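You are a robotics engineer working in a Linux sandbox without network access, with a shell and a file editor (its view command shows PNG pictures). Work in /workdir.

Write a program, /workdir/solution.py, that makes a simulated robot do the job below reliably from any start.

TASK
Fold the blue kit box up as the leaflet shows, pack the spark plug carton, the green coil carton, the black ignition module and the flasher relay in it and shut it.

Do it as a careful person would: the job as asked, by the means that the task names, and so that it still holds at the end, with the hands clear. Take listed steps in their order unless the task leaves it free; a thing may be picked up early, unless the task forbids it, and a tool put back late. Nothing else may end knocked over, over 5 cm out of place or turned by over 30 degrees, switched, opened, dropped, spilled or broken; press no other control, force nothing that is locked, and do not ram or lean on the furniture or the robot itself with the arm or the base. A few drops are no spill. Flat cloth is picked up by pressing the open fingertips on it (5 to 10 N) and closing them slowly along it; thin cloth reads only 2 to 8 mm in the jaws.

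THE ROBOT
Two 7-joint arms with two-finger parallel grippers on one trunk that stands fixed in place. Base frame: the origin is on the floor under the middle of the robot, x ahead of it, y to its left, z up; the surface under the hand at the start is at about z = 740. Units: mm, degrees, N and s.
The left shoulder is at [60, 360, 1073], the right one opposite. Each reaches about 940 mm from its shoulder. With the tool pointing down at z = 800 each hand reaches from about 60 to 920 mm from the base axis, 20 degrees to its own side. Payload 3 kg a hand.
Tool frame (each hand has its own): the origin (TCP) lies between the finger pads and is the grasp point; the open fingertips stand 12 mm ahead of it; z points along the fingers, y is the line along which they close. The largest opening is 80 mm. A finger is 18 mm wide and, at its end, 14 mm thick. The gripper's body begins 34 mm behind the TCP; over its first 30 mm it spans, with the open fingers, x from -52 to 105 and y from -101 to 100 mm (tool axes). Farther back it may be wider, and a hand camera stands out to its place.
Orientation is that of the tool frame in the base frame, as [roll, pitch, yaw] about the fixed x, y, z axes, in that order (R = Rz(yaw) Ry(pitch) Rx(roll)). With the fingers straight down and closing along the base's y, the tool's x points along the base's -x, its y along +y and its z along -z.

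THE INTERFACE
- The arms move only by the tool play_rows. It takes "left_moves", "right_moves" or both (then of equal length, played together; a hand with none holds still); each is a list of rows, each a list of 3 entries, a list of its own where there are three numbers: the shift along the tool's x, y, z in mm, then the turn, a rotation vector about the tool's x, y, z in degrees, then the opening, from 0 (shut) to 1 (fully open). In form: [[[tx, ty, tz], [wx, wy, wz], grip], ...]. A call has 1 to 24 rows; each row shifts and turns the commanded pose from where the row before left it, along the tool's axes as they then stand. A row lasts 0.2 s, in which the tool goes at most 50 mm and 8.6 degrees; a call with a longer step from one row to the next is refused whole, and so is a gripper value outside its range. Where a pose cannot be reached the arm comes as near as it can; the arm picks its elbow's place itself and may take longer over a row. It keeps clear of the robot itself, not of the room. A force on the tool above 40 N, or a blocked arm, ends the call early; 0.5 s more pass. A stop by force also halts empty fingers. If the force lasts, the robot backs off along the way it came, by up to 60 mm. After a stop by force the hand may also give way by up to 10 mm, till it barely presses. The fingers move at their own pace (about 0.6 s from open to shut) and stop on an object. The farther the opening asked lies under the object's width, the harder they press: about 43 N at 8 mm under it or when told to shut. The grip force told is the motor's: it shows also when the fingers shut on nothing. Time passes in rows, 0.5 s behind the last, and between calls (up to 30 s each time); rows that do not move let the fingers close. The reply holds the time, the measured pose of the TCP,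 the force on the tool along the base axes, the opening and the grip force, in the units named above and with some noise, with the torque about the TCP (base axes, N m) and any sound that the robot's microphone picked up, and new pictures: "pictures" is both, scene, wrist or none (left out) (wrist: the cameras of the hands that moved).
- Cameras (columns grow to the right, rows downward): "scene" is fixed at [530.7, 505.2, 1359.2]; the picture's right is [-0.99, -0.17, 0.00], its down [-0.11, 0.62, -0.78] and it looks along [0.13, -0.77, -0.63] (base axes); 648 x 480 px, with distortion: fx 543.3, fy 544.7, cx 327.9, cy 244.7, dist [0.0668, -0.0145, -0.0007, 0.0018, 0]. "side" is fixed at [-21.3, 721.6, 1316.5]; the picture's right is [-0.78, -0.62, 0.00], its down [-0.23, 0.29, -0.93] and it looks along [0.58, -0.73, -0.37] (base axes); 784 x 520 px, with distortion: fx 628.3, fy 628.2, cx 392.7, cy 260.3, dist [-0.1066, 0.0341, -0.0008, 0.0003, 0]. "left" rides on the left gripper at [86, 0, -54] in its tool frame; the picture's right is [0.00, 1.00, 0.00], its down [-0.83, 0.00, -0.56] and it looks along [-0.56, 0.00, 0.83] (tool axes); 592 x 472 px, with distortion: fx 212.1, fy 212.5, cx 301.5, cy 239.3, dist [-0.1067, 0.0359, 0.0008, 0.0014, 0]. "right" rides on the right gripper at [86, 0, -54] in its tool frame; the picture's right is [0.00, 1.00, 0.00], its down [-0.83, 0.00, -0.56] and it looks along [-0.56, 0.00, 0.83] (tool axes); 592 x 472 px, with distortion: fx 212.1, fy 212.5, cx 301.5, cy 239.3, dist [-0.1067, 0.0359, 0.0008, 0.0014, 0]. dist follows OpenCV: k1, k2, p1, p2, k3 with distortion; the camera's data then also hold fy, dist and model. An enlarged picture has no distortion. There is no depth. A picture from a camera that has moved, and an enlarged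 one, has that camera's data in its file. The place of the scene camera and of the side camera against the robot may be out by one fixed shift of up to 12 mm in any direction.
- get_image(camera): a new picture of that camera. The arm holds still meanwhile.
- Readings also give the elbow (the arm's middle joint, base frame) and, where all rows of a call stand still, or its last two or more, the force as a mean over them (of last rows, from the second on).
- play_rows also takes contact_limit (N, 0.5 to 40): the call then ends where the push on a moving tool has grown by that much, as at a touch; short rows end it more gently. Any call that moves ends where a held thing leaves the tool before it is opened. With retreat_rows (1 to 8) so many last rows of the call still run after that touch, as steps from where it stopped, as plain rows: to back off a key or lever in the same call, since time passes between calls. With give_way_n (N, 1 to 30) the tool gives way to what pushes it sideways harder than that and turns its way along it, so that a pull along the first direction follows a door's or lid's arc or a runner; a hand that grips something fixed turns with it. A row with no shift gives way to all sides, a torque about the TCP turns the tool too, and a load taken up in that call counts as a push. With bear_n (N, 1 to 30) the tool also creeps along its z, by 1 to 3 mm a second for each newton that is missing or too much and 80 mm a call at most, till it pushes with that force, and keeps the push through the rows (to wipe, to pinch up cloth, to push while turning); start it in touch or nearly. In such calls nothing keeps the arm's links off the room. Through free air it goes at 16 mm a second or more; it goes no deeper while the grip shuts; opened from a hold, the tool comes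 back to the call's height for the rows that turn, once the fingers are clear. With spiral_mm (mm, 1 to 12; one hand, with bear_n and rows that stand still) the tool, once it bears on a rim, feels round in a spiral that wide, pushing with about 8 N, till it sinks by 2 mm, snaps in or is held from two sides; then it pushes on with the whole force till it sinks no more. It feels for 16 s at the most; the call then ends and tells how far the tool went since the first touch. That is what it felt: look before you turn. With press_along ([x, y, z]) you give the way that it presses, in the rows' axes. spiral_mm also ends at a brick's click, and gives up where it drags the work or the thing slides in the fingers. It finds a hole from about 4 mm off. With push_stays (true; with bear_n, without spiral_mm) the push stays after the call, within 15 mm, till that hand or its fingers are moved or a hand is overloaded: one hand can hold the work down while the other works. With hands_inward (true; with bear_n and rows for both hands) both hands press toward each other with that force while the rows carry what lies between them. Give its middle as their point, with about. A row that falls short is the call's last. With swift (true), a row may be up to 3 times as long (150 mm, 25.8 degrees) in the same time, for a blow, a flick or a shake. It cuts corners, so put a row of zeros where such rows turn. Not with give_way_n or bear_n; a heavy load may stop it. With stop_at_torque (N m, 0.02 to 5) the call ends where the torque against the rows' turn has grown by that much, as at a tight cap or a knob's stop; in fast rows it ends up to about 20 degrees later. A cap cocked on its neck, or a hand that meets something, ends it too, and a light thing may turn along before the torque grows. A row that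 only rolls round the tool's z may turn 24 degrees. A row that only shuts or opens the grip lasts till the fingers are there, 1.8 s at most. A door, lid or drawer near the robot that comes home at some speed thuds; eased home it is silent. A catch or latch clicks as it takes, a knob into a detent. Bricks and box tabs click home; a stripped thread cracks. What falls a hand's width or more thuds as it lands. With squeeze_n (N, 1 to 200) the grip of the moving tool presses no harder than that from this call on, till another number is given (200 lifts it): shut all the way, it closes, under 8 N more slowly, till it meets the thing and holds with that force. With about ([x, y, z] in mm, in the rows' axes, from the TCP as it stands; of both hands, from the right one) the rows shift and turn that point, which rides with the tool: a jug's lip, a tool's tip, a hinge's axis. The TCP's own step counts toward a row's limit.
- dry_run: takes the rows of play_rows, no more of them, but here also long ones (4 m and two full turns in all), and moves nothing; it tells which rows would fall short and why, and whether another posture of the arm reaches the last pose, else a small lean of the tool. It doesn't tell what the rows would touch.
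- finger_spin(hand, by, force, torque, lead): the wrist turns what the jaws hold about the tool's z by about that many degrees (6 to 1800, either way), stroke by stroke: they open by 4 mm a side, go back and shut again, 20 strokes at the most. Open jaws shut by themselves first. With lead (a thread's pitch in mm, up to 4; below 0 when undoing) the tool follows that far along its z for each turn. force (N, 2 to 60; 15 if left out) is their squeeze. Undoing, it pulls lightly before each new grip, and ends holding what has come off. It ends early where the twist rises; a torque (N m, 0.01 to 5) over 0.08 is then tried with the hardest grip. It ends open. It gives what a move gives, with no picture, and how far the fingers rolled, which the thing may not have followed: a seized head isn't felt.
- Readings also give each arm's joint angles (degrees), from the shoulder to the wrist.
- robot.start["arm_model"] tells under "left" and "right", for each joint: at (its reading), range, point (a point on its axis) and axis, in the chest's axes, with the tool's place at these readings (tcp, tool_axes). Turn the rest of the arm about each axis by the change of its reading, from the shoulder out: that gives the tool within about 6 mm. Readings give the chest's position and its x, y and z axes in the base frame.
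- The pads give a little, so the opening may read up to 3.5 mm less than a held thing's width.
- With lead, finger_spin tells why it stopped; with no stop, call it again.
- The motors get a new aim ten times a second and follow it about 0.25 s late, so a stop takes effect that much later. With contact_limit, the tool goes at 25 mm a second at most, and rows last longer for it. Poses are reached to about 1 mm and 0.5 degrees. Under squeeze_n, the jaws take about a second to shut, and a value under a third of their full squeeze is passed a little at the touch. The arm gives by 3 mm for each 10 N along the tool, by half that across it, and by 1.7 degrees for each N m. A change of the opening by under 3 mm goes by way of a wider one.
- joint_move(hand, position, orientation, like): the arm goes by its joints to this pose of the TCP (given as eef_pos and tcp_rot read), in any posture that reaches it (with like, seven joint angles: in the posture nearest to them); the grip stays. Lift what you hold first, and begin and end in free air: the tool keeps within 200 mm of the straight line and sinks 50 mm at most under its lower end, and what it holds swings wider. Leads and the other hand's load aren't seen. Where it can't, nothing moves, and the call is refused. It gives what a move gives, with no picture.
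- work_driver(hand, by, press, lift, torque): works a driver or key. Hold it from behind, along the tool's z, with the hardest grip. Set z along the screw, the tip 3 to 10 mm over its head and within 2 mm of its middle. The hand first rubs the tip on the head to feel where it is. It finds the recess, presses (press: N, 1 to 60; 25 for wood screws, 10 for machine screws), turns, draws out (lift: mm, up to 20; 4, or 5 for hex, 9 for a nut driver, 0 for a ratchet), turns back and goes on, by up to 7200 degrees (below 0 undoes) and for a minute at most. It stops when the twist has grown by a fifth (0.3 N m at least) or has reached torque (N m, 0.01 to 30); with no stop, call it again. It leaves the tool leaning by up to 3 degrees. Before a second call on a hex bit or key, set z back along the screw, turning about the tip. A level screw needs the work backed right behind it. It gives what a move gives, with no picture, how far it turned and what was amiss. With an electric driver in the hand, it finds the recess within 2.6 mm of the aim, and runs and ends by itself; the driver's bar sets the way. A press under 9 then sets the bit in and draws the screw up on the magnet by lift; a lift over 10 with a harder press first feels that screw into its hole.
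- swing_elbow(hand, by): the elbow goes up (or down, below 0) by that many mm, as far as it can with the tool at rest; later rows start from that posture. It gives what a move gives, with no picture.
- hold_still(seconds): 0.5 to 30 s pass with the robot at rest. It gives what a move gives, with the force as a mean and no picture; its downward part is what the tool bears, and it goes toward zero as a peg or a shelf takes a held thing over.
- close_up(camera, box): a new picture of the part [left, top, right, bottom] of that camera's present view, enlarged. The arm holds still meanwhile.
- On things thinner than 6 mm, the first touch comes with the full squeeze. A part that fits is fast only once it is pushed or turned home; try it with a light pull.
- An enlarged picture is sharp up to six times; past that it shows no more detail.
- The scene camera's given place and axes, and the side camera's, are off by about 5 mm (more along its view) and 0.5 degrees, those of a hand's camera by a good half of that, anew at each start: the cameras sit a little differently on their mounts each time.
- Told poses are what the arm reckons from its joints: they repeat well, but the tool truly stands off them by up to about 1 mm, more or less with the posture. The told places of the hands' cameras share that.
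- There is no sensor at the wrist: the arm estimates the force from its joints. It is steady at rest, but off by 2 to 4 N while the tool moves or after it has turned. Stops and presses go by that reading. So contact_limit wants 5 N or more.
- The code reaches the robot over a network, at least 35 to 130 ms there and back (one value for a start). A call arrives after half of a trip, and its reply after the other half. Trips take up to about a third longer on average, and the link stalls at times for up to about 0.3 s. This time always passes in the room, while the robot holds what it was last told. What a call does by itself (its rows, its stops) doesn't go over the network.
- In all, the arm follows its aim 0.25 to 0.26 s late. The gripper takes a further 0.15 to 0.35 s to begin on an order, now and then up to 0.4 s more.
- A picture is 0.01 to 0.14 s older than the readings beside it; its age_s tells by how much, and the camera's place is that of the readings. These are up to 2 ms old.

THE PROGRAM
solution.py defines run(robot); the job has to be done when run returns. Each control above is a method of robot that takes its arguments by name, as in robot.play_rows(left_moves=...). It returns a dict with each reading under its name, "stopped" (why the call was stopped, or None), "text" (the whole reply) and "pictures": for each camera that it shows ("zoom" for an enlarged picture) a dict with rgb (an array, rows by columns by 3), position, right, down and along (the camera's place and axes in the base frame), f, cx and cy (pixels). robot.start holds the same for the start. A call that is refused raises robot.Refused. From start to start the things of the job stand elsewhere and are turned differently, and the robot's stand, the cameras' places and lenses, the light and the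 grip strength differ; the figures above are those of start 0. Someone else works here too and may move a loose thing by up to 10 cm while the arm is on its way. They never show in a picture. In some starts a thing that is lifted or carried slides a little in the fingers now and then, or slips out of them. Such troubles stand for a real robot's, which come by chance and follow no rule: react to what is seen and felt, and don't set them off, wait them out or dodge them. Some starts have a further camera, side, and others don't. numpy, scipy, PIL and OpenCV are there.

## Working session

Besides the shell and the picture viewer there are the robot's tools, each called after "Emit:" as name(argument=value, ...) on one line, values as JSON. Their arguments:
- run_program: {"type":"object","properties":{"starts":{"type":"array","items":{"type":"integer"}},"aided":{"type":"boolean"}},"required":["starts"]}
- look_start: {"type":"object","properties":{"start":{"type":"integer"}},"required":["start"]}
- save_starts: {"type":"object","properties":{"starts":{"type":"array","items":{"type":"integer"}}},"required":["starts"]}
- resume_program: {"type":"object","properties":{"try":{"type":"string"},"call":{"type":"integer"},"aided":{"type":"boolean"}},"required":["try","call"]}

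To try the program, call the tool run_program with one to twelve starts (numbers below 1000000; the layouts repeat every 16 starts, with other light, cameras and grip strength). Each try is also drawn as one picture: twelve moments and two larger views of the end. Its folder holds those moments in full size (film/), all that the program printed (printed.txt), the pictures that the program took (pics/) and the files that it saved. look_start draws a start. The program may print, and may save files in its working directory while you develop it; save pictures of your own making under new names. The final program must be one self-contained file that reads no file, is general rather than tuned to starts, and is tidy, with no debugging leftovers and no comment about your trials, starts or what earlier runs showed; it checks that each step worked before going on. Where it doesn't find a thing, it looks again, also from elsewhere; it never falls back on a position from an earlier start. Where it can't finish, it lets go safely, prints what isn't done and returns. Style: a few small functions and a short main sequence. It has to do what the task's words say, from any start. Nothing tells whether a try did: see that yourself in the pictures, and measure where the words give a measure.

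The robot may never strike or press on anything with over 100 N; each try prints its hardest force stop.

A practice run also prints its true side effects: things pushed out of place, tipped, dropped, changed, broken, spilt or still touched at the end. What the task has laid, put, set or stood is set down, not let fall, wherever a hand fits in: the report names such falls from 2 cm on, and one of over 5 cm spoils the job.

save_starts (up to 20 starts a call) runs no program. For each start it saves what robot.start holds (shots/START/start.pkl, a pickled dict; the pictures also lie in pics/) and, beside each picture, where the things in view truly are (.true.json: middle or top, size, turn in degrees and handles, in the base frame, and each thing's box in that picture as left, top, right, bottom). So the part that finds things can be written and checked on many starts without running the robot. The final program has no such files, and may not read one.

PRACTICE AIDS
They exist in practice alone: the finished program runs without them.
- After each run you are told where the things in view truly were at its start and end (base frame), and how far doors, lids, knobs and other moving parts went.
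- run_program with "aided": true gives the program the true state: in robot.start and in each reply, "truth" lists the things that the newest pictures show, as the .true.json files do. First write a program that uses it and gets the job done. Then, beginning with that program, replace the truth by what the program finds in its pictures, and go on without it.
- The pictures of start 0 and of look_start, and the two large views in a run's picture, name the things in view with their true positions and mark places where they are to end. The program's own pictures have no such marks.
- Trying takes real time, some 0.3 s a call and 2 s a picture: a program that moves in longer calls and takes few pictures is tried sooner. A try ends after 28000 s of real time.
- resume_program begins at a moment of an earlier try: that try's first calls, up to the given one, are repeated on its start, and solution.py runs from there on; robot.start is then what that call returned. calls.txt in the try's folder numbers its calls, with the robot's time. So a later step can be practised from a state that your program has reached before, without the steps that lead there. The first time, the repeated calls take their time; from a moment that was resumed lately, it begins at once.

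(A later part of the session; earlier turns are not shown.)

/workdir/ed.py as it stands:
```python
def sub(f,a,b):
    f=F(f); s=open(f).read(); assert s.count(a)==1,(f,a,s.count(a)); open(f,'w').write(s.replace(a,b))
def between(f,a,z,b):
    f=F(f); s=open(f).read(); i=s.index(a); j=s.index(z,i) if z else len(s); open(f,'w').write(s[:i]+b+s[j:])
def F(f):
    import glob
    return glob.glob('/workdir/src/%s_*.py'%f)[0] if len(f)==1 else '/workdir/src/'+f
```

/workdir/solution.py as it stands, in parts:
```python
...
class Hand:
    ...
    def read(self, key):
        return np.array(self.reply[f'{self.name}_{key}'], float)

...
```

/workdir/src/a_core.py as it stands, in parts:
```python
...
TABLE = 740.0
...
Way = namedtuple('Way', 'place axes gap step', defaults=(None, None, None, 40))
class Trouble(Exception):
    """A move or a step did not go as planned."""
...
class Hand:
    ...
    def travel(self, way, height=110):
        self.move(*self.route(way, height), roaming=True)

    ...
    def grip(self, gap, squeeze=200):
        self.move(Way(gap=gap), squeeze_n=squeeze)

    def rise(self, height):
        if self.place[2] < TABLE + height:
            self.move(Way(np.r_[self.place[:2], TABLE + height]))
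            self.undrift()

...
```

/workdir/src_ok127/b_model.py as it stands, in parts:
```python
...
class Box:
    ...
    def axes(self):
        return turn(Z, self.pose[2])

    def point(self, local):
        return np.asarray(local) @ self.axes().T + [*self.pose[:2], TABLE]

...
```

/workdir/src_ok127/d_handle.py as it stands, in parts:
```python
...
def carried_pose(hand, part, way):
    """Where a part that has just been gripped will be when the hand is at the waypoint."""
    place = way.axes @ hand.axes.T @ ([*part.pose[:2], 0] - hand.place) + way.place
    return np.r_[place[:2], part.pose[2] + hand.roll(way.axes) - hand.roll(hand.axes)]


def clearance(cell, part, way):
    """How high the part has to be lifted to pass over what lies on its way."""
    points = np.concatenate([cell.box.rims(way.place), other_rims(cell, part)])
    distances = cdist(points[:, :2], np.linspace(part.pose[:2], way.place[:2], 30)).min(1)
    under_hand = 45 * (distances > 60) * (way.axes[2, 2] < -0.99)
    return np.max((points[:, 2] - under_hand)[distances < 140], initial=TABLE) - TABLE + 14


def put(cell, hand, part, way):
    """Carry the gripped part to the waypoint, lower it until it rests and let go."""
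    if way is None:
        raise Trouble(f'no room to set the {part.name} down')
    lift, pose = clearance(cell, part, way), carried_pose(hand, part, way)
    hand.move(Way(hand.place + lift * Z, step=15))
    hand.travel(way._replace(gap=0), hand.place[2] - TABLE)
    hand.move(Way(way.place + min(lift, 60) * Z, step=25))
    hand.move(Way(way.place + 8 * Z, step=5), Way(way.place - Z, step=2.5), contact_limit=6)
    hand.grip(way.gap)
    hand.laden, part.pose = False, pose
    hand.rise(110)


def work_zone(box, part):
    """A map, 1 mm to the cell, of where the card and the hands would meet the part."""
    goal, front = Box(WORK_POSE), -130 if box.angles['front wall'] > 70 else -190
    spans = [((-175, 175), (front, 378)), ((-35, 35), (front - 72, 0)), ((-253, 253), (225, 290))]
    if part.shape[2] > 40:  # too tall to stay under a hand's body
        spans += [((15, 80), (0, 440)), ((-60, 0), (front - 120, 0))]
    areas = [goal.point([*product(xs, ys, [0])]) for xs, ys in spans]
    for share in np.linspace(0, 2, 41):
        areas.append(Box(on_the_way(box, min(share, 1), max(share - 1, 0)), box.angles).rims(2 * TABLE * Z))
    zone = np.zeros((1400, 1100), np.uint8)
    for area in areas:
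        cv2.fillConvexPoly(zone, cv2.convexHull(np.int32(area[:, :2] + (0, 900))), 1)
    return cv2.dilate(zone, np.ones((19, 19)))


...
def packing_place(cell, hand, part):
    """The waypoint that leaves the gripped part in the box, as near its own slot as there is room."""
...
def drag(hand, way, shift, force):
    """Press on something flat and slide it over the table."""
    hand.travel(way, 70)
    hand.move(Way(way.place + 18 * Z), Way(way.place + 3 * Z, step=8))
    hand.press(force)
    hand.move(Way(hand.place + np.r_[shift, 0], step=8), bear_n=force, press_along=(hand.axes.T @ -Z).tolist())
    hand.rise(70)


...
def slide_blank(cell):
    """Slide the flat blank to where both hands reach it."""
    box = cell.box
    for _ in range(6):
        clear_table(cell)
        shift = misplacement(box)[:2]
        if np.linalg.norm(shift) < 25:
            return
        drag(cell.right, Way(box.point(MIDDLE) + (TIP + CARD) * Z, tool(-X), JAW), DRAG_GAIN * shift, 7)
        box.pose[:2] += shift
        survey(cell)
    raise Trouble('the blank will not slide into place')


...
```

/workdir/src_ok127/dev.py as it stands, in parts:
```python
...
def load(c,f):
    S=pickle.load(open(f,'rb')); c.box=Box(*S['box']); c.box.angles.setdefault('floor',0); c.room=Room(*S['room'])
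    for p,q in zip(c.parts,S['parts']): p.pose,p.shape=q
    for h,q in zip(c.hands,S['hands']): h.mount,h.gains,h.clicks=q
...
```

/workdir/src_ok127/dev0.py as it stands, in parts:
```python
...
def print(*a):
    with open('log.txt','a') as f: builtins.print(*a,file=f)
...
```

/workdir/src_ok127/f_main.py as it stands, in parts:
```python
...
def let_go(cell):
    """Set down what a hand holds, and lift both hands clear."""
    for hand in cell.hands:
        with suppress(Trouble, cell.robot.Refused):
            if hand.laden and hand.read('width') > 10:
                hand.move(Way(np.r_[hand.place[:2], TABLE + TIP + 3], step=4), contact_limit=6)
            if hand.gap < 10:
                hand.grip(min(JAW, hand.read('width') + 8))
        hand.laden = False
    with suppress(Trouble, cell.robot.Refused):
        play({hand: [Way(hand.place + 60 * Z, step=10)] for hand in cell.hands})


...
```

```bash
cd /workdir && cp -r src src_ok129; cat > e1.py <<'E'
from ed import *
between('d','def put(','def work_zone','''def set_down(hand, way, height):
    """Carry the gripped part to the waypoint and lower it. True if it gets all the way down.

    It may sit off centre in the jaws, so if it lands on something it is tried a little to either side.
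    """
    for shift in (0, 7, -7, 14, -14):
        place = way.place + shift * np.cross(way.axes[:, 1], Z)
        hand.travel(Way(place, way.axes), height)
        hand.move(Way(np.r_[place[:2], min(place[2] + 60, hand.place[2] - 5)], step=25))
        hand.move(Way(place + 8 * Z, step=5), Way(place - Z, step=2.5), contact_limit=6)
        if hand.place[2] < place[2] + 10:
            return True
    return False


def put(cell, hand, part, way):
    """Leave the gripped part at the waypoint; if it finds no room there, put it back."""
    if way is None:
        raise Trouble(f'no room to set the {part.name} down')
    origin, pose = Way(hand.place, hand.axes), carried_pose(hand, part, way)
    hand.move(Way(hand.place + clearance(cell, part, way) * Z, step=15))
    height = hand.place[2] - TABLE
    if not set_down(hand, way, height):
        set_down(hand, origin, height)
        raise Trouble(f'the {part.name} does not go down into its place')
    hand.grip(way.gap)
    hand.laden, part.pose = False, pose
    hand.rise(110)


''')
sub('d',"np.r_[shift, 0], step=8)","np.r_[shift, 0], step=4)")
sub('d','''reach it."""
    box = cell.box
    for _ in range(6):''','''reach it, pressing harder with each stroke."""
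    box = cell.box
    for force in range(7, 13):''')
sub('d',"DRAG_GAIN * shift, 7)","DRAG_GAIN * shift, force)")
sub('f',"step=4), contact_limit=6)","step=4), contact_limit=10)")
E
python3 e1.py; cat > x3.py <<'E'
def exp(c):
    load(c,'/workdir/runs/129_start215/state9.pkl'); c.box.pose=np.array([600.7,-124.4,178.2]); h=c.left
    for p in c.parts[:2]: p.pose=np.r_[c.box.point((*p.slot[:2],0))[:2],c.box.pose[2]+p.slot[2]]
    m=c.parts[2]; m.pose=np.array([640,244,69.]); h.gap=0; h.laden=True; SPY.verbose=True
    mv=h.move
    def move(*a,**k):
        r=mv(*a,**k)
        if 'contact_limit' in k:
            SPY.get_image(camera='left'); print('   ',[(n,SPY.fresh[n]['centre'],SPY.fresh[n]['yaw']) for n in ('ignition module','coil carton','blue kit box') if n in SPY.fresh])
        return r
    h.move=move
    put(c,h,m,packing_place(c,h,m)); SPY.get_image(camera='left')
E
./mx x3.py
```

```text
(no output)
```

Emit:
resume_program(try="129_start215", call=904, aided=true)

```text
start 215: the program ran to its end; ended at 1333 s after 20 calls; force stops 0; side effects: none; picture: runs/131_start215/film.png
truly, at the start (base frame, mm): blue kit box middle [664.0, -145.0, 741.0], turned 165.0 degrees; spark plug carton middle [729.0, -547.0, 752.0], turned 150.0 degrees; blue kit box inside top [664.0, -146.0, 742.0], turned 165.0 degrees; green coil carton middle [612.0, -489.0, 762.0], turned -21.0 degrees; black ignition module middle [635.0, 234.0, 751.0], turned -114.0 degrees; flasher relay middle [537.0, 203.0, 760.0], turned -53.0 degrees; blue kit box right front ear middle [582.0, -19.0, 741.0], turned to -0.0 degrees (shut 90.0, open 0.0); blue kit box lid middle [614.0, -336.0, 741.0], turned to 0.0 degrees (shut 90.0, open 0.0);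 blue kit box lid flap middle [590.0, -426.0, 741.0], turned to 0.0 degrees (shut 90.0, open 0.0); blue kit box right lid wing middle [514.0, -314.0, 741.0], turned to 0.0 degrees (shut 90.0, open 0.0); blue kit box left lid wing middle [712.0, -366.0, 741.0], turned to 0.0 degrees (shut 90.0, open 0.0); blue kit box right side middle [556.0, -117.0, 741.0], turned to -0.0 degrees (shut 90.0, open 0.0); blue kit box back wall middle [639.0, -242.0, 741.0], turned to -0.0 degrees (shut 90.0, open 0.0); blue kit box right back ear middle [531.0, -213.0, 741.0], turned to 0.0 degrees (shut 90.0, open 0.0); blue kit box left back ear middle [747.0, -270.0, 741.0], turned to 0.0 degrees (shut 90.0, open 0.0); blue kit box wall top middle [697.0, -20.0, 741.0], turned to -0.0 degrees (shut 90.0, open 0.0)
truly, at the end (base frame, mm): blue kit box middle [600.0, -123.0, 741.0], turned 178.0 degrees; spark plug carton middle [640.0, -125.0, 754.0], turned -92.0 degrees; blue kit box inside top [600.0, -124.0, 742.0], turned 178.0 degrees; green coil carton middle [593.0, -163.0, 764.0], turned -92.0 degrees; black ignition module middle [587.0, -102.0, 753.0], turned -93.0 degrees; flasher relay middle [537.0, 203.0, 760.0], turned -53.0 degrees; blue kit box wall top middle [602.0, -50.0, 793.0], turned to 93.3 degrees (shut 90.0, open 0.0); blue kit box inner wall middle [602.0, -53.0, 767.0], turned to 85.9 degrees (shut 90.0, open 0.0); blue kit box front wall middle [602.0, -48.0, 767.0], turned to 89.5 degrees (shut 90.0, open 0.0); blue kit box right front ear middle [545.0, -49.0, 767.0], turned to 89.6 degrees (shut 90.0, open 0.0); blue kit box right side middle [514.0, -120.0, 767.0], turned to 89.5 degrees (shut 90.0, open 0.0); blue kit box left front ear middle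 [659.0, -52.0, 767.0], turned to 89.6 degrees (shut 90.0, open 0.0); blue kit box left side middle [686.0, -125.0, 767.0], turned to 89.5 degrees (shut 90.0, open 0.0); blue kit box right back ear middle [540.0, -192.0, 767.0], turned to 91.5 degrees (shut 90.0, open 0.0); blue kit box lid flap middle [593.0, -364.0, 870.0], turned to 43.4 degrees (shut 90.0, open 0.0); blue kit box left back ear middle [657.0, -197.0, 767.0], turned to 89.8 degrees (shut 90.0, open 0.0)
truly, parts that move: blue kit box right front ear turns from 90 (shut) to 0 (open) degrees: -0 at the start, -42.1 to 154.1 on the way, 89.6 at the end; blue kit box lid turns from 90 (shut) to 0 (open) degrees: 0 at the start, -1.2 to 11.8 on the way, -0.9 at the end; blue kit box lid flap turns from 90 (shut) to 0 (open) degrees: 0 at the start, 0 to 89.3 on the way, 43.4 at the end; blue kit box right lid wing turns from 90 (shut) to 0 (open) degrees: 0 at the start, 0 to 149.9 on the way, 89.3 at the end; blue kit box left lid wing turns from 90 (shut) to 0 (open) degrees: 0 at the start, 0 to 152.7 on the way, 91.1 at the end; blue kit box right side turns from 90 (shut) to 0 (open) degrees: -0 at the start, -0 to 153 on the way, 89.5 at the end; blue kit box back wall turns from 90 (shut) to 0 (open) degrees: -0 at the start, -0.9 to 34.3 on the way, 34.3 at the end; blue kit box right back ear turns from 90 (shut) to 0 (open) degrees: 0 at the start, -42 to 154.4 on the way, 91.5 at the end
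```

```bash
cd /workdir && cat runs/131*/log.txt | sed -E 's/\[.stopped[^]]*\]//' | cut -c1-220; ls runs/131*/pics
```

```text
    #2 t=1312 None [] l [639.9 244.3 827.8] F[-1.9  0.5 -1.4] w38.1
    #3 t=1315 None [] l [628.2 167.8 829.8] F[-2.6  1.5 -1.6] w38.1
    #4 t=1316 None [] l [609.6  53.2 829.8] F[-2.2 -1.2 -0.1] w38.1
    #5 t=1317 None [] l [592.4 -59.6 828.8] F[-0.6  1.5 -0.9] w38.1
    #6 t=1318 None [] l [586.4 -98.  829.2] F[ 0.1  0.3 -2.2] w38.1
    #7 t=1319 None [] l [586.4 -97.8 823.5] F[-1.5 -0.3 -1. ] w38.1
    #8 t=1321 stopped in row 7 (left hand): the force on the too  l [586.3 -98.4 802.7] F[ 1.  -0.6 -0.5] w37.5
    [('ignition module', [586.0, -109.0, 794.0], -93.0), ('coil carton', [593.0, -163.0, 764.0], -92.0), ('blue kit box', [600.0, -123.0, 741.0], 178.0)]
    #10 t=1323 None [] l [ 586.3 -104.5  827.8] F[ 0.2  0.7 -0.4] w37.5
    #11 t=1323 None [] l [ 586.7 -104.3  822.6] F[ 0.1  0.4 -0.8] w37.5
    #12 t=1325 stopped in row 6 (left hand): the force on the too  l [ 586.3 -104.   803. ] F[-0.3 -0.1 -1.6] w37.5
    [('ignition module', [586.0, -115.0, 794.0], -93.0), ('coil carton', [593.0, -163.0, 764.0], -92.0), ('blue kit box', [600.0, -123.0, 741.0], 178.0)]
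    #14 t=1326 None [] l [586.7 -91.2 829.2] F[-0.6 -0.2  0.9] w37.5
    #15 t=1327 None [] l [587.3 -90.5 822.6] F[-0.5 -0.9  1.8] w37.5
    #16 t=1330 None [] l [587.7 -90.4 765.2] F[0.2 2.2 1.6] w37.5
    [('ignition module', [587.0, -102.0, 756.0], -92.0), ('coil carton', [593.0, -163.0, 764.0], -92.0), ('blue kit box', [600.0, -123.0, 741.0], 178.0)]
    #18 t=1332 None [] l [587.6 -90.4 765.1] F[ 0.9  1.  -3.1] w45.6
    #19 t=1333 None [] l [587.7 -90.1 850.9] F[ 0.5  1.3 -3.1] w45.6
  #19 put ignition module [586.8 -97.6 763.1]
976_left.json
976_left.png
980_left.json
980_left.png
984_left.json
984_left.png
987_left.json
987_left.png
```

```bash
cd /workdir; cat src/[a-f]_*.py > solution.py; python3 - <<'E'
import ast,re,collections
s=open('solution.py').read(); t=ast.parse(s)
words=collections.Counter(re.findall(r'[A-Za-z_]\w*',s))
defs=[n.name for n in ast.walk(t) if isinstance(n,(ast.FunctionDef,ast.ClassDef))]+[x.id for n in ast.walk(t) if isinstance(n,ast.Assign) for tg in n.targets for x in ast.walk(tg) if isinstance(x,ast.Name)]+[a.asname or a.name for n in t.body if isinstance(n,(ast.Import,ast.ImportFrom)) for a in n.names]
print('unused',[d for d in defs if words[d]<2])
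for f in ast.walk(t):
    if isinstance(f,ast.FunctionDef):
        used={n.id for n in ast.walk(f) if isinstance(n,ast.Name) and isinstance(n.ctx,ast.Load)}
        st={n.id for n in ast.walk(f) if isinstance(n,ast.Name) and isinstance(n.ctx,ast.Store)}|{a.arg for a in f.args.args}
        if st-used-{'_','self'}: print(f.name,st-used)
print('longest',sorted([(f.end_lineno-f.lineno+1,f.name) for f in ast.walk(t) if isinstance(f,ast.FunctionDef)])[-5:], len(s.split('\n')), max(map(len,s.split('\n'))))
print([l for l in s.split('\n') if re.search(r'open\(|truth|pickle|print|start \d|run \d',l)])
E
timeout 500 python3 fake.py 2>&1 | tail -5; cp -r src src_132; md5sum solution.py
```

```text
unused ['run']
longest [(20, 'parking_place'), (20, 'square_up'), (22, 'pick'), (23, '__init__'), (26, 'play')] 1333 137
['            print(f\'Stopped: {trouble}. Not done: {", ".join(list(STEPS)[done:])}.\')']
643 [ 590. -110.  180.] []
a5be805ab8e6190c022f90c41616ebba  solution.py
```

Emit:
run_program(starts=[304,305,306,307,308,309,310,311], aided=false)

```text
start 304: the program ran to its end; ended at 1598 s after 1139 calls; force stops 0; side effects: none; picture: runs/132_start304/film.png
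truly, at the start (base frame, mm): blue kit box middle [702.0, -192.0, 741.0], turned 160.0 degrees; spark plug carton middle [597.0, -518.0, 753.0], turned 42.0 degrees; blue kit box inside top [702.0, -193.0, 742.0], turned 160.0 degrees; green coil carton middle [797.0, -541.0, 762.0], turned -87.0 degrees; black ignition module middle [570.0, 108.0, 751.0], turned 87.0 degrees; flasher relay middle [805.0, 75.0, 760.0], turned -27.0 degrees; blue kit box right lid wing middle [536.0, -346.0, 741.0], turned to 0.0 degrees (shut 90.0, open 0.0); blue kit box lid flap middle [602.0, -465.0, 741.0], turned to -0.0 degrees (shut 90.0, open 0.0); blue kit box lid middle [634.0, -378.0, 741.0], turned to -0.0 degrees (shut 90.0, open 0.0); blue kit box right back ear middle [563.0, -248.0, 741.0], turned to 0.0 degrees (shut 90.0, open 0.0); blue kit box right front ear middle [632.0, -58.0, 741.0], turned to -0.0 degrees (shut 90.0, open 0.0); blue kit box back wall middle [667.0, -287.0, 741.0], turned to -0.0 degrees (shut 90.0, open 0.0); blue kit box left lid wing middle [729.0, -416.0, 741.0], turned to 0.0 degrees (shut 90.0, open 0.0); blue kit box inner wall middle [756.0, -45.0, 741.0], turned to -0.0 degrees (shut 90.0, open 0.0); blue kit box wall top middle [746.0, -71.0, 741.0], turned to -0.0 degrees (shut 90.0, open 0.0); blue kit box front wall middle [737.0, -98.0, 741.0], turned to -0.0 degrees (shut 90.0, open 0.0)
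truly, at the end (base frame, mm): blue kit box middle [596.0, -114.0, 741.0], turned 178.0 degrees; spark plug carton middle [635.0, -115.0, 754.0], turned 88.0 degrees; blue kit box inside top [596.0, -115.0, 742.0], turned 178.0 degrees; green coil carton middle [588.0, -153.0, 764.0], turned -92.0 degrees; black ignition module middle [581.0, -87.0, 753.0], turned 89.0 degrees; flasher relay middle [543.0, -126.0, 762.0], turned 26.0 degrees; blue kit box wall top middle [598.0, -41.0, 793.0], turned to 91.6 degrees (shut 90.0, open 0.0); blue kit box back wall middle [594.0, -189.0, 767.0], turned to 87.8 degrees (shut 90.0, open 0.0); blue kit box front wall middle [598.0, -39.0, 767.0], turned to 89.5 degrees (shut 90.0, open 0.0); blue kit box right back ear middle [535.0, -185.0, 767.0], turned to 89.5 degrees (shut 90.0, open 0.0); blue kit box left back ear middle [652.0, -188.0, 767.0], turned to 89.5 degrees (shut 90.0, open 0.0); blue kit box right front ear middle [541.0, -40.0, 767.0], turned to 89.6 degrees (shut 90.0, open 0.0); blue kit box inner wall middle [598.0, -44.0, 767.0], turned to 87.6 degrees (shut 90.0, open 0.0); blue kit box lid flap middle [598.0, -47.0, 768.0], turned to 86.4 degrees (shut 90.0, open 0.0); folded blue t-shirt middle [647.0, 451.0, 769.0], turned -89.0 degrees; blue kit box left front ear middle [655.0, -43.0, 767.0], turned to 89.6 degrees (shut 90.0, open 0.0)
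truly, parts that move: blue kit box right lid wing turns from 90 (shut) to 0 (open) degrees: 0 at the start, -0.2 to 152 on the way, 90.4 at the end; blue kit box lid flap turns from 90 (shut) to 0 (open) degrees: -0 at the start, -0 to 106.3 on the way, 86.4 at the end; blue kit box lid turns from 90 (shut) to 0 (open) degrees: -0 at the start, -1.2 to 93.5 on the way, 93.5 at the end; blue kit box right back ear turns from 90 (shut) to 0 (open) degrees: 0 at the start, -46.7 to 153.8 on the way, 89.5 at the end; blue kit box right front ear turns from 90 (shut) to 0 (open) degrees: -0 at the start, -46.8 to 153.9 on the way, 89.6 at the end; blue kit box back wall turns from 90 (shut) to 0 (open) degrees: -0 at the start, -1.4 to 90.5 on the way, 87.8 at the end; blue kit box left lid wing turns from 90 (shut) to 0 (open) degrees: 0 at the start, 0 to 153.5 on the way, 91.2 at the end; blue kit box inner wall turns from 90 (shut) to 0 (open) degrees: -0 at the start, -0 to 106.9 on the way, 87.6 at the end

start 305: the program ran to its end; ended at 1673 s after 1179 calls; force stops 1, the hardest at 40 N; side effects: none; picture: runs/132_start305/film.png
truly, at the start (base frame, mm): blue kit box middle [649.0, -156.0, 741.0], turned -179.0 degrees; spark plug carton middle [729.0, -533.0, 752.0], turned 65.0 degrees; blue kit box inside top [649.0, -157.0, 742.0], turned -179.0 degrees; green coil carton middle [733.0, -635.0, 762.0], turned -160.0 degrees; black ignition module middle [587.0, 85.0, 751.0], turned 155.0 degrees; flasher relay middle [665.0, 97.0, 760.0], turned -6.0 degrees; blue kit box inner wall middle [646.0, 1.0, 741.0], turned to -0.0 degrees (shut 90.0, open 0.0); blue kit box wall top middle [646.0, -27.0, 741.0], turned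 to -0.0 degrees (shut 90.0, open 0.0); blue kit box front wall middle [647.0, -55.0, 741.0], turned to -0.0 degrees (shut 90.0, open 0.0); blue kit box right back ear middle [539.0, -258.0, 741.0], turned to 0.0 degrees (shut 90.0, open 0.0); blue kit box right front ear middle [535.0, -56.0, 741.0], turned to -0.0 degrees (shut 90.0, open 0.0); blue kit box right lid wing middle [549.0, -359.0, 741.0], turned to 0.0 degrees (shut 90.0, open 0.0); blue kit box left front ear middle [759.0, -53.0, 741.0], turned to -0.0 degrees (shut 90.0, open 0.0); blue kit box right side middle [536.0, -158.0, 741.0], turned to -0.0 degrees (shut 90.0, open 0.0); blue kit box lid middle [652.0, -354.0, 741.0], turned to 0.0 degrees (shut 90.0, open 0.0); blue kit box back wall middle [650.0, -257.0, 741.0], turned to -0.0 degrees (shut 90.0, open 0.0)
truly, at the end (base frame, mm): blue kit box middle [599.0, -118.0, 741.0], turned -180.0 degrees; spark plug carton middle [639.0, -121.0, 754.0], turned 90.0 degrees; blue kit box inside top [599.0, -119.0, 742.0], turned -180.0 degrees; green coil carton middle [593.0, -160.0, 764.0], turned -90.0 degrees; black ignition module middle [585.0, -93.0, 753.0], turned 90.0 degrees; flasher relay middle [541.0, -122.0, 762.0], turned 60.0 degrees; blue kit box wall top middle [598.0, -46.0, 793.0], turned to 91.1 degrees (shut 90.0, open 0.0); blue kit box back wall middle [599.0, -194.0, 767.0], turned to 87.7 degrees (shut 90.0, open 0.0); blue kit box right back ear middle [541.0, -191.0, 767.0], turned to 89.5 degrees (shut 90.0, open 0.0); blue kit box left back ear middle [657.0, -190.0, 767.0], turned to 89.5 degrees (shut 90.0, open 0.0); blue kit box front wall middle [598.0, -43.0, 767.0], turned to 89.5 degrees (shut 90.0, open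 0.0); blue kit box inner wall middle [598.0, -48.0, 767.0], turned to 88.1 degrees (shut 90.0, open 0.0); blue kit box right front ear middle [541.0, -46.0, 767.0], turned to 89.6 degrees (shut 90.0, open 0.0); blue kit box lid flap middle [598.0, -52.0, 769.0], turned to 87.0 degrees (shut 90.0, open 0.0); folded blue t-shirt middle [647.0, 451.0, 769.0], turned -89.0 degrees; blue kit box left front ear middle [655.0, -45.0, 767.0], turned to 89.6 degrees (shut 90.0, open 0.0)
truly, parts that move: blue kit box inner wall turns from 90 (shut) to 0 (open) degrees: -0 at the start, -0 to 108.1 on the way, 88.1 at the end; blue kit box wall top turns from 90 (shut) to 0 (open) degrees: -0 at the start, -0.4 to 102.7 on the way, 91.1 at the end; blue kit box front wall turns from 90 (shut) to 0 (open) degrees: -0 at the start, -0 to 90.5 on the way, 89.5 at the end; blue kit box right back ear turns from 90 (shut) to 0 (open) degrees: 0 at the start, -42.7 to 152 on the way, 89.5 at the end; blue kit box right front ear turns from 90 (shut) to 0 (open) degrees: -0 at the start, -42.7 to 154.5 on the way, 89.6 at the end; blue kit box right lid wing turns from 90 (shut) to 0 (open) degrees: 0 at the start, 0 to 152.8 on the way, 90.8 at the end; blue kit box left front ear turns from 90 (shut) to 0 (open) degrees: -0 at the start, -34.7 to 154.5 on the way, 89.6 at the end; blue kit box right side turns from 90 (shut) to 0 (open) degrees: -0 at the start, -0.3 to 153.2 on the way, 89.3 at the end

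start 306: the program ran to its end; ended at 1591 s after 1146 calls; force stops 0; side effects: none; picture: runs/132_start306/film.png
truly, at the start (base frame, mm): blue kit box middle [708.0, -23.0, 741.0], turned -178.0 degrees; spark plug carton middle [529.0, -237.0, 752.0], turned -108.0 degrees; blue kit box inside top [708.0, -24.0, 742.0], turned -178.0 degrees; green coil carton middle [763.0, -467.0, 762.0], turned -178.0 degrees; black ignition module middle [833.0, 170.0, 751.0], turned 53.0 degrees; flasher relay middle [539.0, -114.0, 760.0], turned 10.0 degrees; blue kit box inner wall middle [703.0, 134.0, 741.0], turned to -0.0 degrees (shut 90.0, open 0.0); blue kit box wall top middle [704.0, 106.0, 741.0], turned to -0.0 degrees (shut 90.0, open 0.0); blue kit box right lid wing middle [612.0, -227.0, 741.0], turned to 0.0 degrees (shut 90.0, open 0.0); blue kit box front wall middle [705.0, 78.0, 741.0], turned to -0.0 degrees (shut 90.0, open 0.0); blue kit box right front ear middle [593.0, 75.0, 741.0], turned to -0.0 degrees (shut 90.0, open 0.0); blue kit box right back ear middle [599.0, -126.0, 741.0], turned to 0.0 degrees (shut 90.0, open 0.0); blue kit box left front ear middle [816.0, 82.0, 741.0], turned to -0.0 degrees (shut 90.0, open 0.0); blue kit box lid flap middle [717.0, -313.0, 741.0], turned to 0.0 degrees (shut 90.0, open 0.0); blue kit box lid middle [714.0, -220.0, 741.0], turned to 0.0 degrees (shut 90.0, open 0.0); blue kit box right side middle [596.0, -26.0, 741.0], turned to -0.0 degrees (shut 90.0, open 0.0)
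truly, at the end (base frame, mm): blue kit box middle [597.0, -118.0, 741.0], turned 179.0 degrees; spark plug carton middle [636.0, -119.0, 754.0], turned -91.0 degrees; blue kit box inside top [597.0, -119.0, 742.0], turned 179.0 degrees; green coil carton middle [586.0, -156.0, 764.0], turned -91.0 degrees; black ignition module middle [583.0, -89.0, 753.0], turned -93.0 degrees; flasher relay middle [538.0, -119.0, 762.0], turned 69.0 degrees; blue kit box wall top middle [599.0, -45.0, 793.0], turned to 92.1 degrees (shut 90.0, open 0.0); blue kit box back wall middle [595.0, -193.0, 767.0], turned to 87.7 degrees (shut 90.0, open 0.0); blue kit box right back ear middle [537.0, -189.0, 767.0], turned to 89.5 degrees (shut 90.0, open 0.0); blue kit box left back ear middle [654.0, -192.0, 767.0], turned to 89.5 degrees (shut 90.0, open 0.0); blue kit box front wall middle [599.0, -43.0, 767.0], turned to 89.5 degrees (shut 90.0, open 0.0); blue kit box right front ear middle [542.0, -44.0, 767.0], turned to 89.6 degrees (shut 90.0, open 0.0); blue kit box inner wall middle [599.0, -48.0, 767.0], turned to 87.1 degrees (shut 90.0, open 0.0); blue kit box lid flap middle [599.0, -52.0, 769.0], turned to 86.8 degrees (shut 90.0, open 0.0); blue kit box left front ear middle [656.0, -47.0, 767.0], turned to 89.6 degrees (shut 90.0, open 0.0); blue kit box lid middle [597.0, -123.0, 792.0], turned to 93.1 degrees (shut 90.0, open 0.0)
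truly, parts that move: blue kit box inner wall turns from 90 (shut) to 0 (open) degrees: -0 at the start, -0 to 103.7 on the way, 87.1 at the end; blue kit box wall top turns from 90 (shut) to 0 (open) degrees: -0 at the start, -0.5 to 102.5 on the way, 92.1 at the end; blue kit box right lid wing turns from 90 (shut) to 0 (open) degrees: 0 at the start, 0 to 152.3 on the way, 90.8 at the end; blue kit box front wall turns from 90 (shut) to 0 (open) degrees: -0 at the start, -0 to 90.5 on the way, 89.5 at the end; blue kit box right front ear turns from 90 (shut) to 0 (open) degrees: -0 at the start, -42.8 to 154.1 on the way, 89.6 at the end; blue kit box right back ear turns from 90 (shut) to 0 (open) degrees: 0 at the start, -42.7 to 150.6 on the way, 89.5 at the end; blue kit box left front ear turns from 90 (shut) to 0 (open) degrees: -0 at the start, -29.1 to 153.9 on the way, 89.6 at the end; blue kit box lid flap turns from 90 (shut) to 0 (open) degrees: 0 at the start, 0 to 106.6 on the way, 86.8 at the end

start 307: the program ran to its end; ended at 1651 s after 1123 calls; force stops 0; side effects: none; picture: runs/132_start307/film.png
truly, at the start (base frame, mm): blue kit box middle [689.0, -125.0, 741.0], turned 161.0 degrees; spark plug carton middle [728.0, -516.0, 752.0], turned -90.0 degrees; blue kit box inside top [688.0, -126.0, 742.0], turned 161.0 degrees; green coil carton middle [733.0, -618.0, 762.0], turned 147.0 degrees; black ignition module middle [548.0, 129.0, 751.0], turned 132.0 degrees; flasher relay middle [689.0, 127.0, 760.0], turned -75.0 degrees; blue kit box right front ear middle [617.0, 8.0, 741.0], turned to -0.0 degrees (shut 90.0, open 0.0); blue kit box wall top middle [732.0, -4.0, 741.0], turned to -0.0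 degrees (shut 90.0, open 0.0); blue kit box front wall middle [722.0, -30.0, 741.0], turned to -0.0 degrees (shut 90.0, open 0.0); blue kit box right side middle [583.0, -88.0, 741.0], turned to -0.0 degrees (shut 90.0, open 0.0); blue kit box inner wall middle [741.0, 23.0, 741.0], turned to -0.0 degrees (shut 90.0, open 0.0); blue kit box right lid wing middle [525.0, -281.0, 741.0], turned to 0.0 degrees (shut 90.0, open 0.0); blue kit box right back ear middle [550.0, -182.0, 741.0], turned to 0.0 degrees (shut 90.0, open 0.0); blue kit box lid flap middle [592.0, -399.0, 741.0], turned to 0.0 degrees (shut 90.0, open 0.0); blue kit box left front ear middle [828.0, -67.0, 741.0], turned to -0.0 degrees (shut 90.0, open 0.0); blue kit box lid middle [623.0, -312.0, 741.0], turned to 0.0 degrees (shut 90.0, open 0.0)
truly, at the end (base frame, mm): blue kit box middle [599.0, -114.0, 741.0], turned 179.0 degrees; spark plug carton middle [638.0, -115.0, 754.0], turned -90.0 degrees; blue kit box inside top [599.0, -115.0, 742.0], turned 179.0 degrees; green coil carton middle [591.0, -153.0, 764.0], turned -91.0 degrees; black ignition module middle [585.0, -87.0, 753.0], turned 89.0 degrees; flasher relay middle [542.0, -116.0, 762.0], turned -50.0 degrees; blue kit box wall top middle [600.0, -41.0, 793.0], turned to 89.0 degrees (shut 90.0, open 0.0); blue kit box back wall middle [598.0, -189.0, 767.0], turned to 87.7 degrees (shut 90.0, open 0.0); blue kit box right back ear middle [539.0, -185.0, 767.0], turned to 89.5 degrees (shut 90.0, open 0.0); blue kit box front wall middle [600.0, -39.0, 767.0], turned to 89.5 degrees (shut 90.0, open 0.0); blue kit box right front ear middle [543.0, -40.0, 767.0], turned to 89.6 degrees (shut 90.0, open 0.0); blue kit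 box inner wall middle [600.0, -44.0, 767.0], turned to 90.2 degrees (shut 90.0, open 0.0); blue kit box left back ear middle [656.0, -187.0, 767.0], turned to 89.5 degrees (shut 90.0, open 0.0); blue kit box lid flap middle [600.0, -47.0, 770.0], turned to 87.1 degrees (shut 90.0, open 0.0); folded blue t-shirt middle [647.0, 451.0, 769.0], turned -89.0 degrees; blue kit box left front ear middle [657.0, -42.0, 767.0], turned to 89.6 degrees (shut 90.0, open 0.0)
truly, parts that move: blue kit box right front ear turns from 90 (shut) to 0 (open) degrees: -0 at the start, -41.2 to 154.1 on the way, 89.6 at the end; blue kit box wall top turns from 90 (shut) to 0 (open) degrees: -0 at the start, -0.5 to 102.2 on the way, 89 at the end; blue kit box front wall turns from 90 (shut) to 0 (open) degrees: -0 at the start, -0 to 90.5 on the way, 89.5 at the end; blue kit box right side turns from 90 (shut) to 0 (open) degrees: -0 at the start, -0 to 152.8 on the way, 89.3 at the end; blue kit box inner wall turns from 90 (shut) to 0 (open) degrees: -0 at the start, -0 to 109.8 on the way, 90.2 at the end; blue kit box right lid wing turns from 90 (shut) to 0 (open) degrees: 0 at the start, 0 to 152.1 on the way, 90.6 at the end; blue kit box right back ear turns from 90 (shut) to 0 (open) degrees: 0 at the start, -41.2 to 151.5 on the way, 89.5 at the end; blue kit box lid flap turns from 90 (shut) to 0 (open) degrees: 0 at the start, 0 to 104.7 on the way, 87.1 at the end

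start 308: the program ran to its end; ended at 1712 s after 1177 calls; force stops 0; side effects: none; picture: runs/132_start308/film.png
truly, at the start (base frame, mm): blue kit box middle [691.0, -102.0, 741.0], turned 164.0 degrees; spark plug carton middle [805.0, -496.0, 752.0], turned -141.0 degrees; blue kit box inside top [691.0, -103.0, 742.0], turned 164.0 degrees; green coil carton middle [646.0, -485.0, 762.0], turned 96.0 degrees; black ignition module middle [762.0, 197.0, 751.0], turned 96.0 degrees; flasher relay middle [600.0, 161.0, 760.0], turned -24.0 degrees; blue kit box right front ear middle [612.0, 26.0, 741.0], turned to -0.0 degrees (shut 90.0, open 0.0); blue kit box right side middle [584.0, -71.0, 741.0], turned to -0.0 degrees (shut 90.0, open 0.0); blue kit box lid flap middle [611.0, -381.0, 741.0], turned to 0.0 degrees (shut 90.0, open 0.0); blue kit box right back ear middle [556.0, -167.0, 741.0], turned to 0.0 degrees (shut 90.0, open 0.0); blue kit box right lid wing middle [537.0, -267.0, 741.0], turned to 0.0 degrees (shut 90.0, open 0.0); blue kit box lid middle [637.0, -292.0, 741.0], turned to 0.0 degrees (shut 90.0, open 0.0); blue kit box front wall middle [719.0, -5.0, 741.0], turned to -0.0 degrees (shut 90.0, open 0.0); blue kit box wall top middle [727.0, 22.0, 741.0], turned to -0.0 degrees (shut 90.0, open 0.0); blue kit box inner wall middle [735.0, 49.0, 741.0], turned to -0.0 degrees (shut 90.0, open 0.0); blue kit box left lid wing middle [735.0, -324.0, 741.0], turned to 0.0 degrees (shut 90.0, open 0.0)
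truly, at the end (base frame, mm): blue kit box middle [606.0, -124.0, 741.0], turned 177.0 degrees; spark plug carton middle [640.0, -125.0, 754.0], turned -93.0 degrees; blue kit box inside top [606.0, -125.0, 742.0], turned 177.0 degrees; green coil carton middle [591.0, -160.0, 764.0], turned 88.0 degrees; black ignition module middle [585.0, -94.0, 753.0], turned 88.0 degrees; flasher relay middle [543.0, -120.0, 762.0], turned 35.0 degrees; blue kit box back wall middle [602.0, -199.0, 767.0], turned to 87.7 degrees (shut 90.0, open 0.0); blue kit box wall top middle [610.0, -51.0, 793.0], turned to 91.1 degrees (shut 90.0, open 0.0); blue kit box right back ear middle [543.0, -193.0, 767.0], turned to 89.5 degrees (shut 90.0, open 0.0); blue kit box left back ear middle [660.0, -199.0, 767.0], turned to 89.5 degrees (shut 90.0, open 0.0); blue kit box right front ear middle [553.0, -48.0, 767.0], turned to 89.6 degrees (shut 90.0, open 0.0); blue kit box front wall middle [610.0, -49.0, 767.0], turned to 89.5 degrees (shut 90.0, open 0.0); blue kit box inner wall middle [610.0, -54.0, 767.0], turned to 88.1 degrees (shut 90.0, open 0.0); blue kit box lid flap middle [609.0, -58.0, 770.0], turned to 87.0 degrees (shut 90.0, open 0.0); blue kit box left front ear middle [667.0, -55.0, 767.0], turned to 89.6 degrees (shut 90.0, open 0.0); blue kit box lid middle [606.0, -129.0, 792.0], turned to 92.8 degrees (shut 90.0, open 0.0)
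truly, parts that move: blue kit box right front ear turns from 90 (shut) to 0 (open) degrees: -0 at the start, -40.1 to 154 on the way, 89.6 at the end; blue kit box right side turns from 90 (shut) to 0 (open) degrees: -0 at the start, -0 to 152.6 on the way, 89.3 at the end; blue kit box lid flap turns from 90 (shut) to 0 (open) degrees: 0 at the start, 0 to 106.2 on the way, 87 at the end; blue kit box right back ear turns from 90 (shut) to 0 (open) degrees: 0 at the start, -40 to 154.4 on the way, 89.5 at the end; blue kit box right lid wing turns from 90 (shut) to 0 (open) degrees: 0 at the start, 0 to 152 on the way, 90.3 at the end; blue kit box lid turns from 90 (shut) to 0 (open) degrees: 0 at the start, -2.3 to 92.8 on the way, 92.8 at the end; blue kit box front wall turns from 90 (shut) to 0 (open) degrees: -0 at the start, -0 to 90.5 on the way, 89.5 at the end; blue kit box wall top turns from 90 (shut) to 0 (open) degrees: -0 at the start, -0.4 to 102.6 on the way, 91.1 at the end

start 309: the program ran to its end; ended at 1661 s after 1162 calls; force stops 0; side effects: none; picture: runs/132_start309/film.png
truly, at the start (base frame, mm): blue kit box middle [658.0, -137.0, 741.0], turned 171.0 degrees; spark plug carton middle [604.0, -473.0, 753.0], turned -158.0 degrees; blue kit box inside top [658.0, -138.0, 742.0], turned 171.0 degrees; green coil carton middle [771.0, -486.0, 762.0], turned -46.0 degrees; black ignition module middle [628.0, 179.0, 751.0], turned 121.0 degrees; flasher relay middle [573.0, 81.0, 760.0], turned -32.0 degrees; blue kit box lid flap middle [613.0, -424.0, 741.0], turned to -0.0 degrees (shut 90.0, open 0.0); blue kit box lid middle [627.0, -332.0, 741.0], turned to -0.0 degrees (shut 90.0, open 0.0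); blue kit box right lid wing middle [525.0, -320.0, 741.0], turned to 0.0 degrees (shut 90.0, open 0.0); blue kit box right front ear middle [563.0, -19.0, 741.0], turned to -0.0 degrees (shut 90.0, open 0.0); blue kit box back wall middle [642.0, -236.0, 741.0], turned to -0.0 degrees (shut 90.0, open 0.0); blue kit box left lid wing middle [728.0, -352.0, 741.0], turned to 0.0 degrees (shut 90.0, open 0.0); blue kit box right back ear middle [532.0, -218.0, 741.0], turned to 0.0 degrees (shut 90.0, open 0.0); blue kit box right side middle [547.0, -119.0, 741.0], turned to -0.0 degrees (shut 90.0, open 0.0); blue kit box inner wall middle [682.0, 18.0, 741.0], turned to -0.0 degrees (shut 90.0, open 0.0); blue kit box wall top middle [678.0, -9.0, 741.0], turned to -0.0 degrees (shut 90.0, open 0.0)
truly, at the end (base frame, mm): blue kit box middle [599.0, -116.0, 741.0], turned 179.0 degrees; spark plug carton middle [637.0, -116.0, 754.0], turned -91.0 degrees; blue kit box inside top [599.0, -117.0, 742.0], turned 179.0 degrees; green coil carton middle [590.0, -155.0, 764.0], turned -91.0 degrees; black ignition module middle [583.0, -91.0, 753.0], turned 89.0 degrees; flasher relay middle [540.0, -118.0, 762.0], turned 24.0 degrees; blue kit box wall top middle [601.0, -43.0, 793.0], turned to 92.2 degrees (shut 90.0, open 0.0); blue kit box back wall middle [598.0, -191.0, 767.0], turned to 87.7 degrees (shut 90.0, open 0.0); blue kit box right back ear middle [539.0, -187.0, 767.0], turned to 89.5 degrees (shut 90.0, open 0.0); blue kit box left back ear middle [656.0, -189.0, 767.0], turned to 89.5 degrees (shut 90.0, open 0.0); blue kit box front wall middle [601.0, -41.0, 767.0], turned to 89.5 degrees (shut 90.0, open 0.0); blue kit box right front ear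 middle [544.0, -42.0, 767.0], turned to 89.6 degrees (shut 90.0, open 0.0); blue kit box inner wall middle [601.0, -46.0, 767.0], turned to 87.0 degrees (shut 90.0, open 0.0); blue kit box lid flap middle [601.0, -50.0, 771.0], turned to 87.4 degrees (shut 90.0, open 0.0); blue kit box left front ear middle [658.0, -45.0, 767.0], turned to 89.6 degrees (shut 90.0, open 0.0); blue kit box lid middle [599.0, -121.0, 793.0], turned to 92.4 degrees (shut 90.0, open 0.0)
truly, parts that move: blue kit box lid flap turns from 90 (shut) to 0 (open) degrees: -0 at the start, -0 to 106.2 on the way, 87.4 at the end; blue kit box lid turns from 90 (shut) to 0 (open) degrees: -0 at the start, -1.1 to 92.4 on the way, 92.4 at the end; blue kit box right lid wing turns from 90 (shut) to 0 (open) degrees: 0 at the start, -0.1 to 151.5 on the way, 90.3 at the end; blue kit box right front ear turns from 90 (shut) to 0 (open) degrees: -0 at the start, -32.2 to 153.7 on the way, 89.6 at the end; blue kit box back wall turns from 90 (shut) to 0 (open) degrees: -0 at the start, -0.4 to 90.5 on the way, 87.7 at the end; blue kit box left lid wing turns from 90 (shut) to 0 (open) degrees: 0 at the start, 0 to 153.1 on the way, 91 at the end; blue kit box right back ear turns from 90 (shut) to 0 (open) degrees: 0 at the start, -32.1 to 152.2 on the way, 89.5 at the end; blue kit box right side turns from 90 (shut) to 0 (open) degrees: -0 at the start, -0 to 150.9 on the way, 89.4 at the end

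start 310: the program ran to its end; ended at 1673 s after 1084 calls; force stops 0; side effects: none; picture: runs/132_start310/film.png
truly, at the start (base frame, mm): blue kit box middle [661.0, -204.0, 741.0], turned 157.0 degrees; spark plug carton middle [594.0, -546.0, 753.0], turned -117.0 degrees; blue kit box inside top [660.0, -205.0, 742.0], turned 157.0 degrees; green coil carton middle [710.0, -534.0, 762.0], turned -67.0 degrees; black ignition module middle [608.0, 148.0, 751.0], turned -167.0 degrees; flasher relay middle [760.0, -6.0, 760.0], turned -57.0 degrees; blue kit box lid flap middle [545.0, -471.0, 741.0], turned to -0.0 degrees (shut 90.0, open 0.0); blue kit box lid middle [582.0, -385.0, 741.0], turned to -0.0 degrees (shut 90.0, open 0.0); blue kit box right front ear middle [599.0, -67.0, 741.0], turned to -0.0 degrees (shut 90.0, open 0.0); blue kit box right lid wing middle [487.0, -348.0, 741.0], turned to 0.0 degrees (shut 90.0, open 0.0); blue kit box left lid wing middle [675.0, -430.0, 741.0], turned to 0.0 degrees (shut 90.0, open 0.0); blue kit box inner wall middle [723.0, -60.0, 741.0], turned to -0.0 degrees (shut 90.0, open 0.0); blue kit box back wall middle [621.0, -296.0, 741.0], turned to 0.0 degrees (shut 90.0, open 0.0); blue kit box wall top middle [712.0, -86.0, 741.0], turned to -0.0 degrees (shut 90.0, open 0.0); blue kit box front wall middle [701.0, -112.0, 741.0], turned to -0.0 degrees (shut 90.0, open 0.0); blue kit box right side middle [558.0, -160.0, 741.0], turned to -0.0 degrees (shut 90.0, open 0.0)
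truly, at the end (base frame, mm): blue kit box middle [593.0, -111.0, 741.0], turned 179.0 degrees; spark plug carton middle [587.0, -553.0, 752.0], turned 172.0 degrees; blue kit box inside top [593.0, -112.0, 742.0], turned 179.0 degrees; green coil carton middle [710.0, -534.0, 762.0], turned -67.0 degrees; black ignition module middle [665.0, 152.0, 751.0], turned 91.0 degrees; flasher relay middle [798.0, 84.0, 760.0], turned -57.0 degrees; blue kit box lid flap middle [591.0, -353.0, 868.0], turned to 45.1 degrees (shut 90.0, open 0.0); blue kit box lid middle [592.0, -289.0, 808.0], turned to -0.8 degrees (shut 90.0, open 0.0); blue kit box right lid wing middle [509.0, -280.0, 827.0], turned to 89.3 degrees (shut 90.0, open 0.0); blue kit box left lid wing middle [674.0, -282.0, 827.0], turned to 91.9 degrees (shut 90.0, open 0.0); blue kit box wall top middle [594.0, -39.0, 793.0], turned to 90.5 degrees (shut 90.0, open 0.0); blue kit box back wall middle [592.0, -207.0, 755.0], turned to 33.7 degrees (shut 90.0, open 0.0); blue kit box front wall middle [594.0, -36.0, 767.0], turned to 89.5 degrees (shut 90.0, open 0.0); blue kit box inner wall middle [594.0, -41.0, 767.0], turned to 88.7 degrees (shut 90.0, open 0.0); blue kit box right back ear middle [534.0, -182.0, 767.0], turned to 92.2 degrees (shut 90.0, open 0.0); blue kit box right front ear middle [537.0, -38.0, 767.0], turned to 89.6 degrees (shut 90.0, open 0.0)
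truly, parts that move: blue kit box lid flap turns from 90 (shut) to 0 (open) degrees: -0 at the start, -0 to 90.3 on the way, 45.1 at the end; blue kit box lid turns from 90 (shut) to 0 (open) degrees: -0 at the start, -1.5 to 12.4 on the way, -0.8 at the end; blue kit box right front ear turns from 90 (shut) to 0 (open) degrees: -0 at the start, -40.5 to 154.4 on the way, 89.6 at the end; blue kit box right lid wing turns from 90 (shut) to 0 (open) degrees: 0 at the start, -0.7 to 149.9 on the way, 89.3 at the end; blue kit box left lid wing turns from 90 (shut) to 0 (open) degrees: 0 at the start, 0 to 154.3 on the way, 91.9 at the end; blue kit box inner wall turns from 90 (shut) to 0 (open) degrees: -0 at the start, -0 to 109.3 on the way, 88.7 at the end; blue kit box back wall turns from 90 (shut) to 0 (open) degrees: 0 at the start, -1.1 to 33.7 on the way, 33.7 at the end; blue kit box wall top turns from 90 (shut) to 0 (open) degrees: -0 at the start, -0.6 to 102.7 on the way, 90.5 at the end
Stopped: no room to set the spark plug carton down. Not done: packing the parts, shutting the lid.

start 311: the program ran to its end; ended at 1640 s after 1127 calls; force stops 0; side effects: none; picture: runs/132_start311/film.png
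truly, at the start (base frame, mm): blue kit box middle [664.0, -145.0, 741.0], turned 165.0 degrees; spark plug carton middle [729.0, -547.0, 752.0], turned 150.0 degrees; blue kit box inside top [664.0, -146.0, 742.0], turned 165.0 degrees; green coil carton middle [612.0, -489.0, 762.0], turned -21.0 degrees; black ignition module middle [635.0, 234.0, 751.0], turned -114.0 degrees; flasher relay middle [537.0, 203.0, 760.0], turned -53.0 degrees; blue kit box lid middle [614.0, -336.0, 741.0], turned to 0.0 degrees (shut 90.0, open 0.0); blue kit box right lid wing middle [514.0, -314.0, 741.0], turned to 0.0 degrees (shut 90.0, open 0.0); blue kit box lid flap middle [590.0, -426.0, 741.0], turned to 0.0 degrees (shut 90.0, open 0.0); blue kit box back wall middle [639.0, -242.0, 741.0], turned to -0.0 degrees (shut 90.0, open 0.0); blue kit box right front ear middle [582.0, -19.0, 741.0], turned to -0.0 degrees (shut 90.0, open 0.0); blue kit box right back ear middle [531.0, -213.0, 741.0], turned to 0.0 degrees (shut 90.0, open 0.0); blue kit box left lid wing middle [712.0, -366.0, 741.0], turned to 0.0 degrees (shut 90.0, open 0.0); blue kit box inner wall middle [704.0, 7.0, 741.0], turned to -0.0 degrees (shut 90.0, open 0.0); blue kit box wall top middle [697.0, -20.0, 741.0], turned to -0.0 degrees (shut 90.0, open 0.0); blue kit box left back ear middle [747.0, -270.0, 741.0], turned to 0.0 degrees (shut 90.0, open 0.0)
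truly, at the end (base frame, mm): blue kit box middle [601.0, -111.0, 741.0], turned 176.0 degrees; spark plug carton middle [636.0, -110.0, 754.0], turned -94.0 degrees; blue kit box inside top [600.0, -112.0, 742.0], turned 176.0 degrees; green coil carton middle [587.0, -145.0, 764.0], turned -94.0 degrees; black ignition module middle [584.0, -89.0, 753.0], turned -97.0 degrees; flasher relay middle [541.0, -104.0, 762.0], turned -24.0 degrees; blue kit box wall top middle [605.0, -39.0, 793.0], turned to 90.9 degrees (shut 90.0, open 0.0); blue kit box back wall middle [596.0, -186.0, 767.0], turned to 87.7 degrees (shut 90.0, open 0.0); blue kit box front wall middle [605.0, -36.0, 767.0], turned to 89.5 degrees (shut 90.0, open 0.0); blue kit box right front ear middle [548.0, -35.0, 767.0], turned to 89.6 degrees (shut 90.0, open 0.0); blue kit box inner wall middle [605.0, -41.0, 767.0], turned to 88.3 degrees (shut 90.0, open 0.0); blue kit box left back ear middle [655.0, -187.0, 767.0], turned to 89.5 degrees (shut 90.0, open 0.0); blue kit box lid flap middle [605.0, -45.0, 769.0], turned to 86.8 degrees (shut 90.0, open 0.0); blue kit box right back ear middle [538.0, -180.0, 767.0], turned to 89.6 degrees (shut 90.0, open 0.0); blue kit box left front ear middle [662.0, -42.0, 767.0], turned to 89.6 degrees (shut 90.0, open 0.0); blue kit box lid middle [600.0, -117.0, 792.0], turned to 93.1 degrees (shut 90.0, open 0.0)
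truly, parts that move: blue kit box lid turns from 90 (shut) to 0 (open) degrees: 0 at the start, -1.4 to 93.1 on the way, 93.1 at the end; blue kit box right lid wing turns from 90 (shut) to 0 (open) degrees: 0 at the start, -0.6 to 151.6 on the way, 90.3 at the end; blue kit box lid flap turns from 90 (shut) to 0 (open) degrees: 0 at the start, 0 to 106.7 on the way, 86.8 at the end; blue kit box back wall turns from 90 (shut) to 0 (open) degrees: -0 at the start, -0.8 to 90.5 on the way, 87.7 at the end; blue kit box right front ear turns from 90 (shut) to 0 (open) degrees: -0 at the start, -42.2 to 154.3 on the way, 89.6 at the end; blue kit box right back ear turns from 90 (shut) to 0 (open) degrees: 0 at the start, -42.1 to 155.7 on the way, 89.6 at the end; blue kit box left lid wing turns from 90 (shut) to 0 (open) degrees: 0 at the start, 0 to 153.5 on the way, 91.4 at the end; blue kit box inner wall turns from 90 (shut) to 0 (open) degrees: -0 at the start, -0 to 109.6 on the way, 88.3 at the end
```

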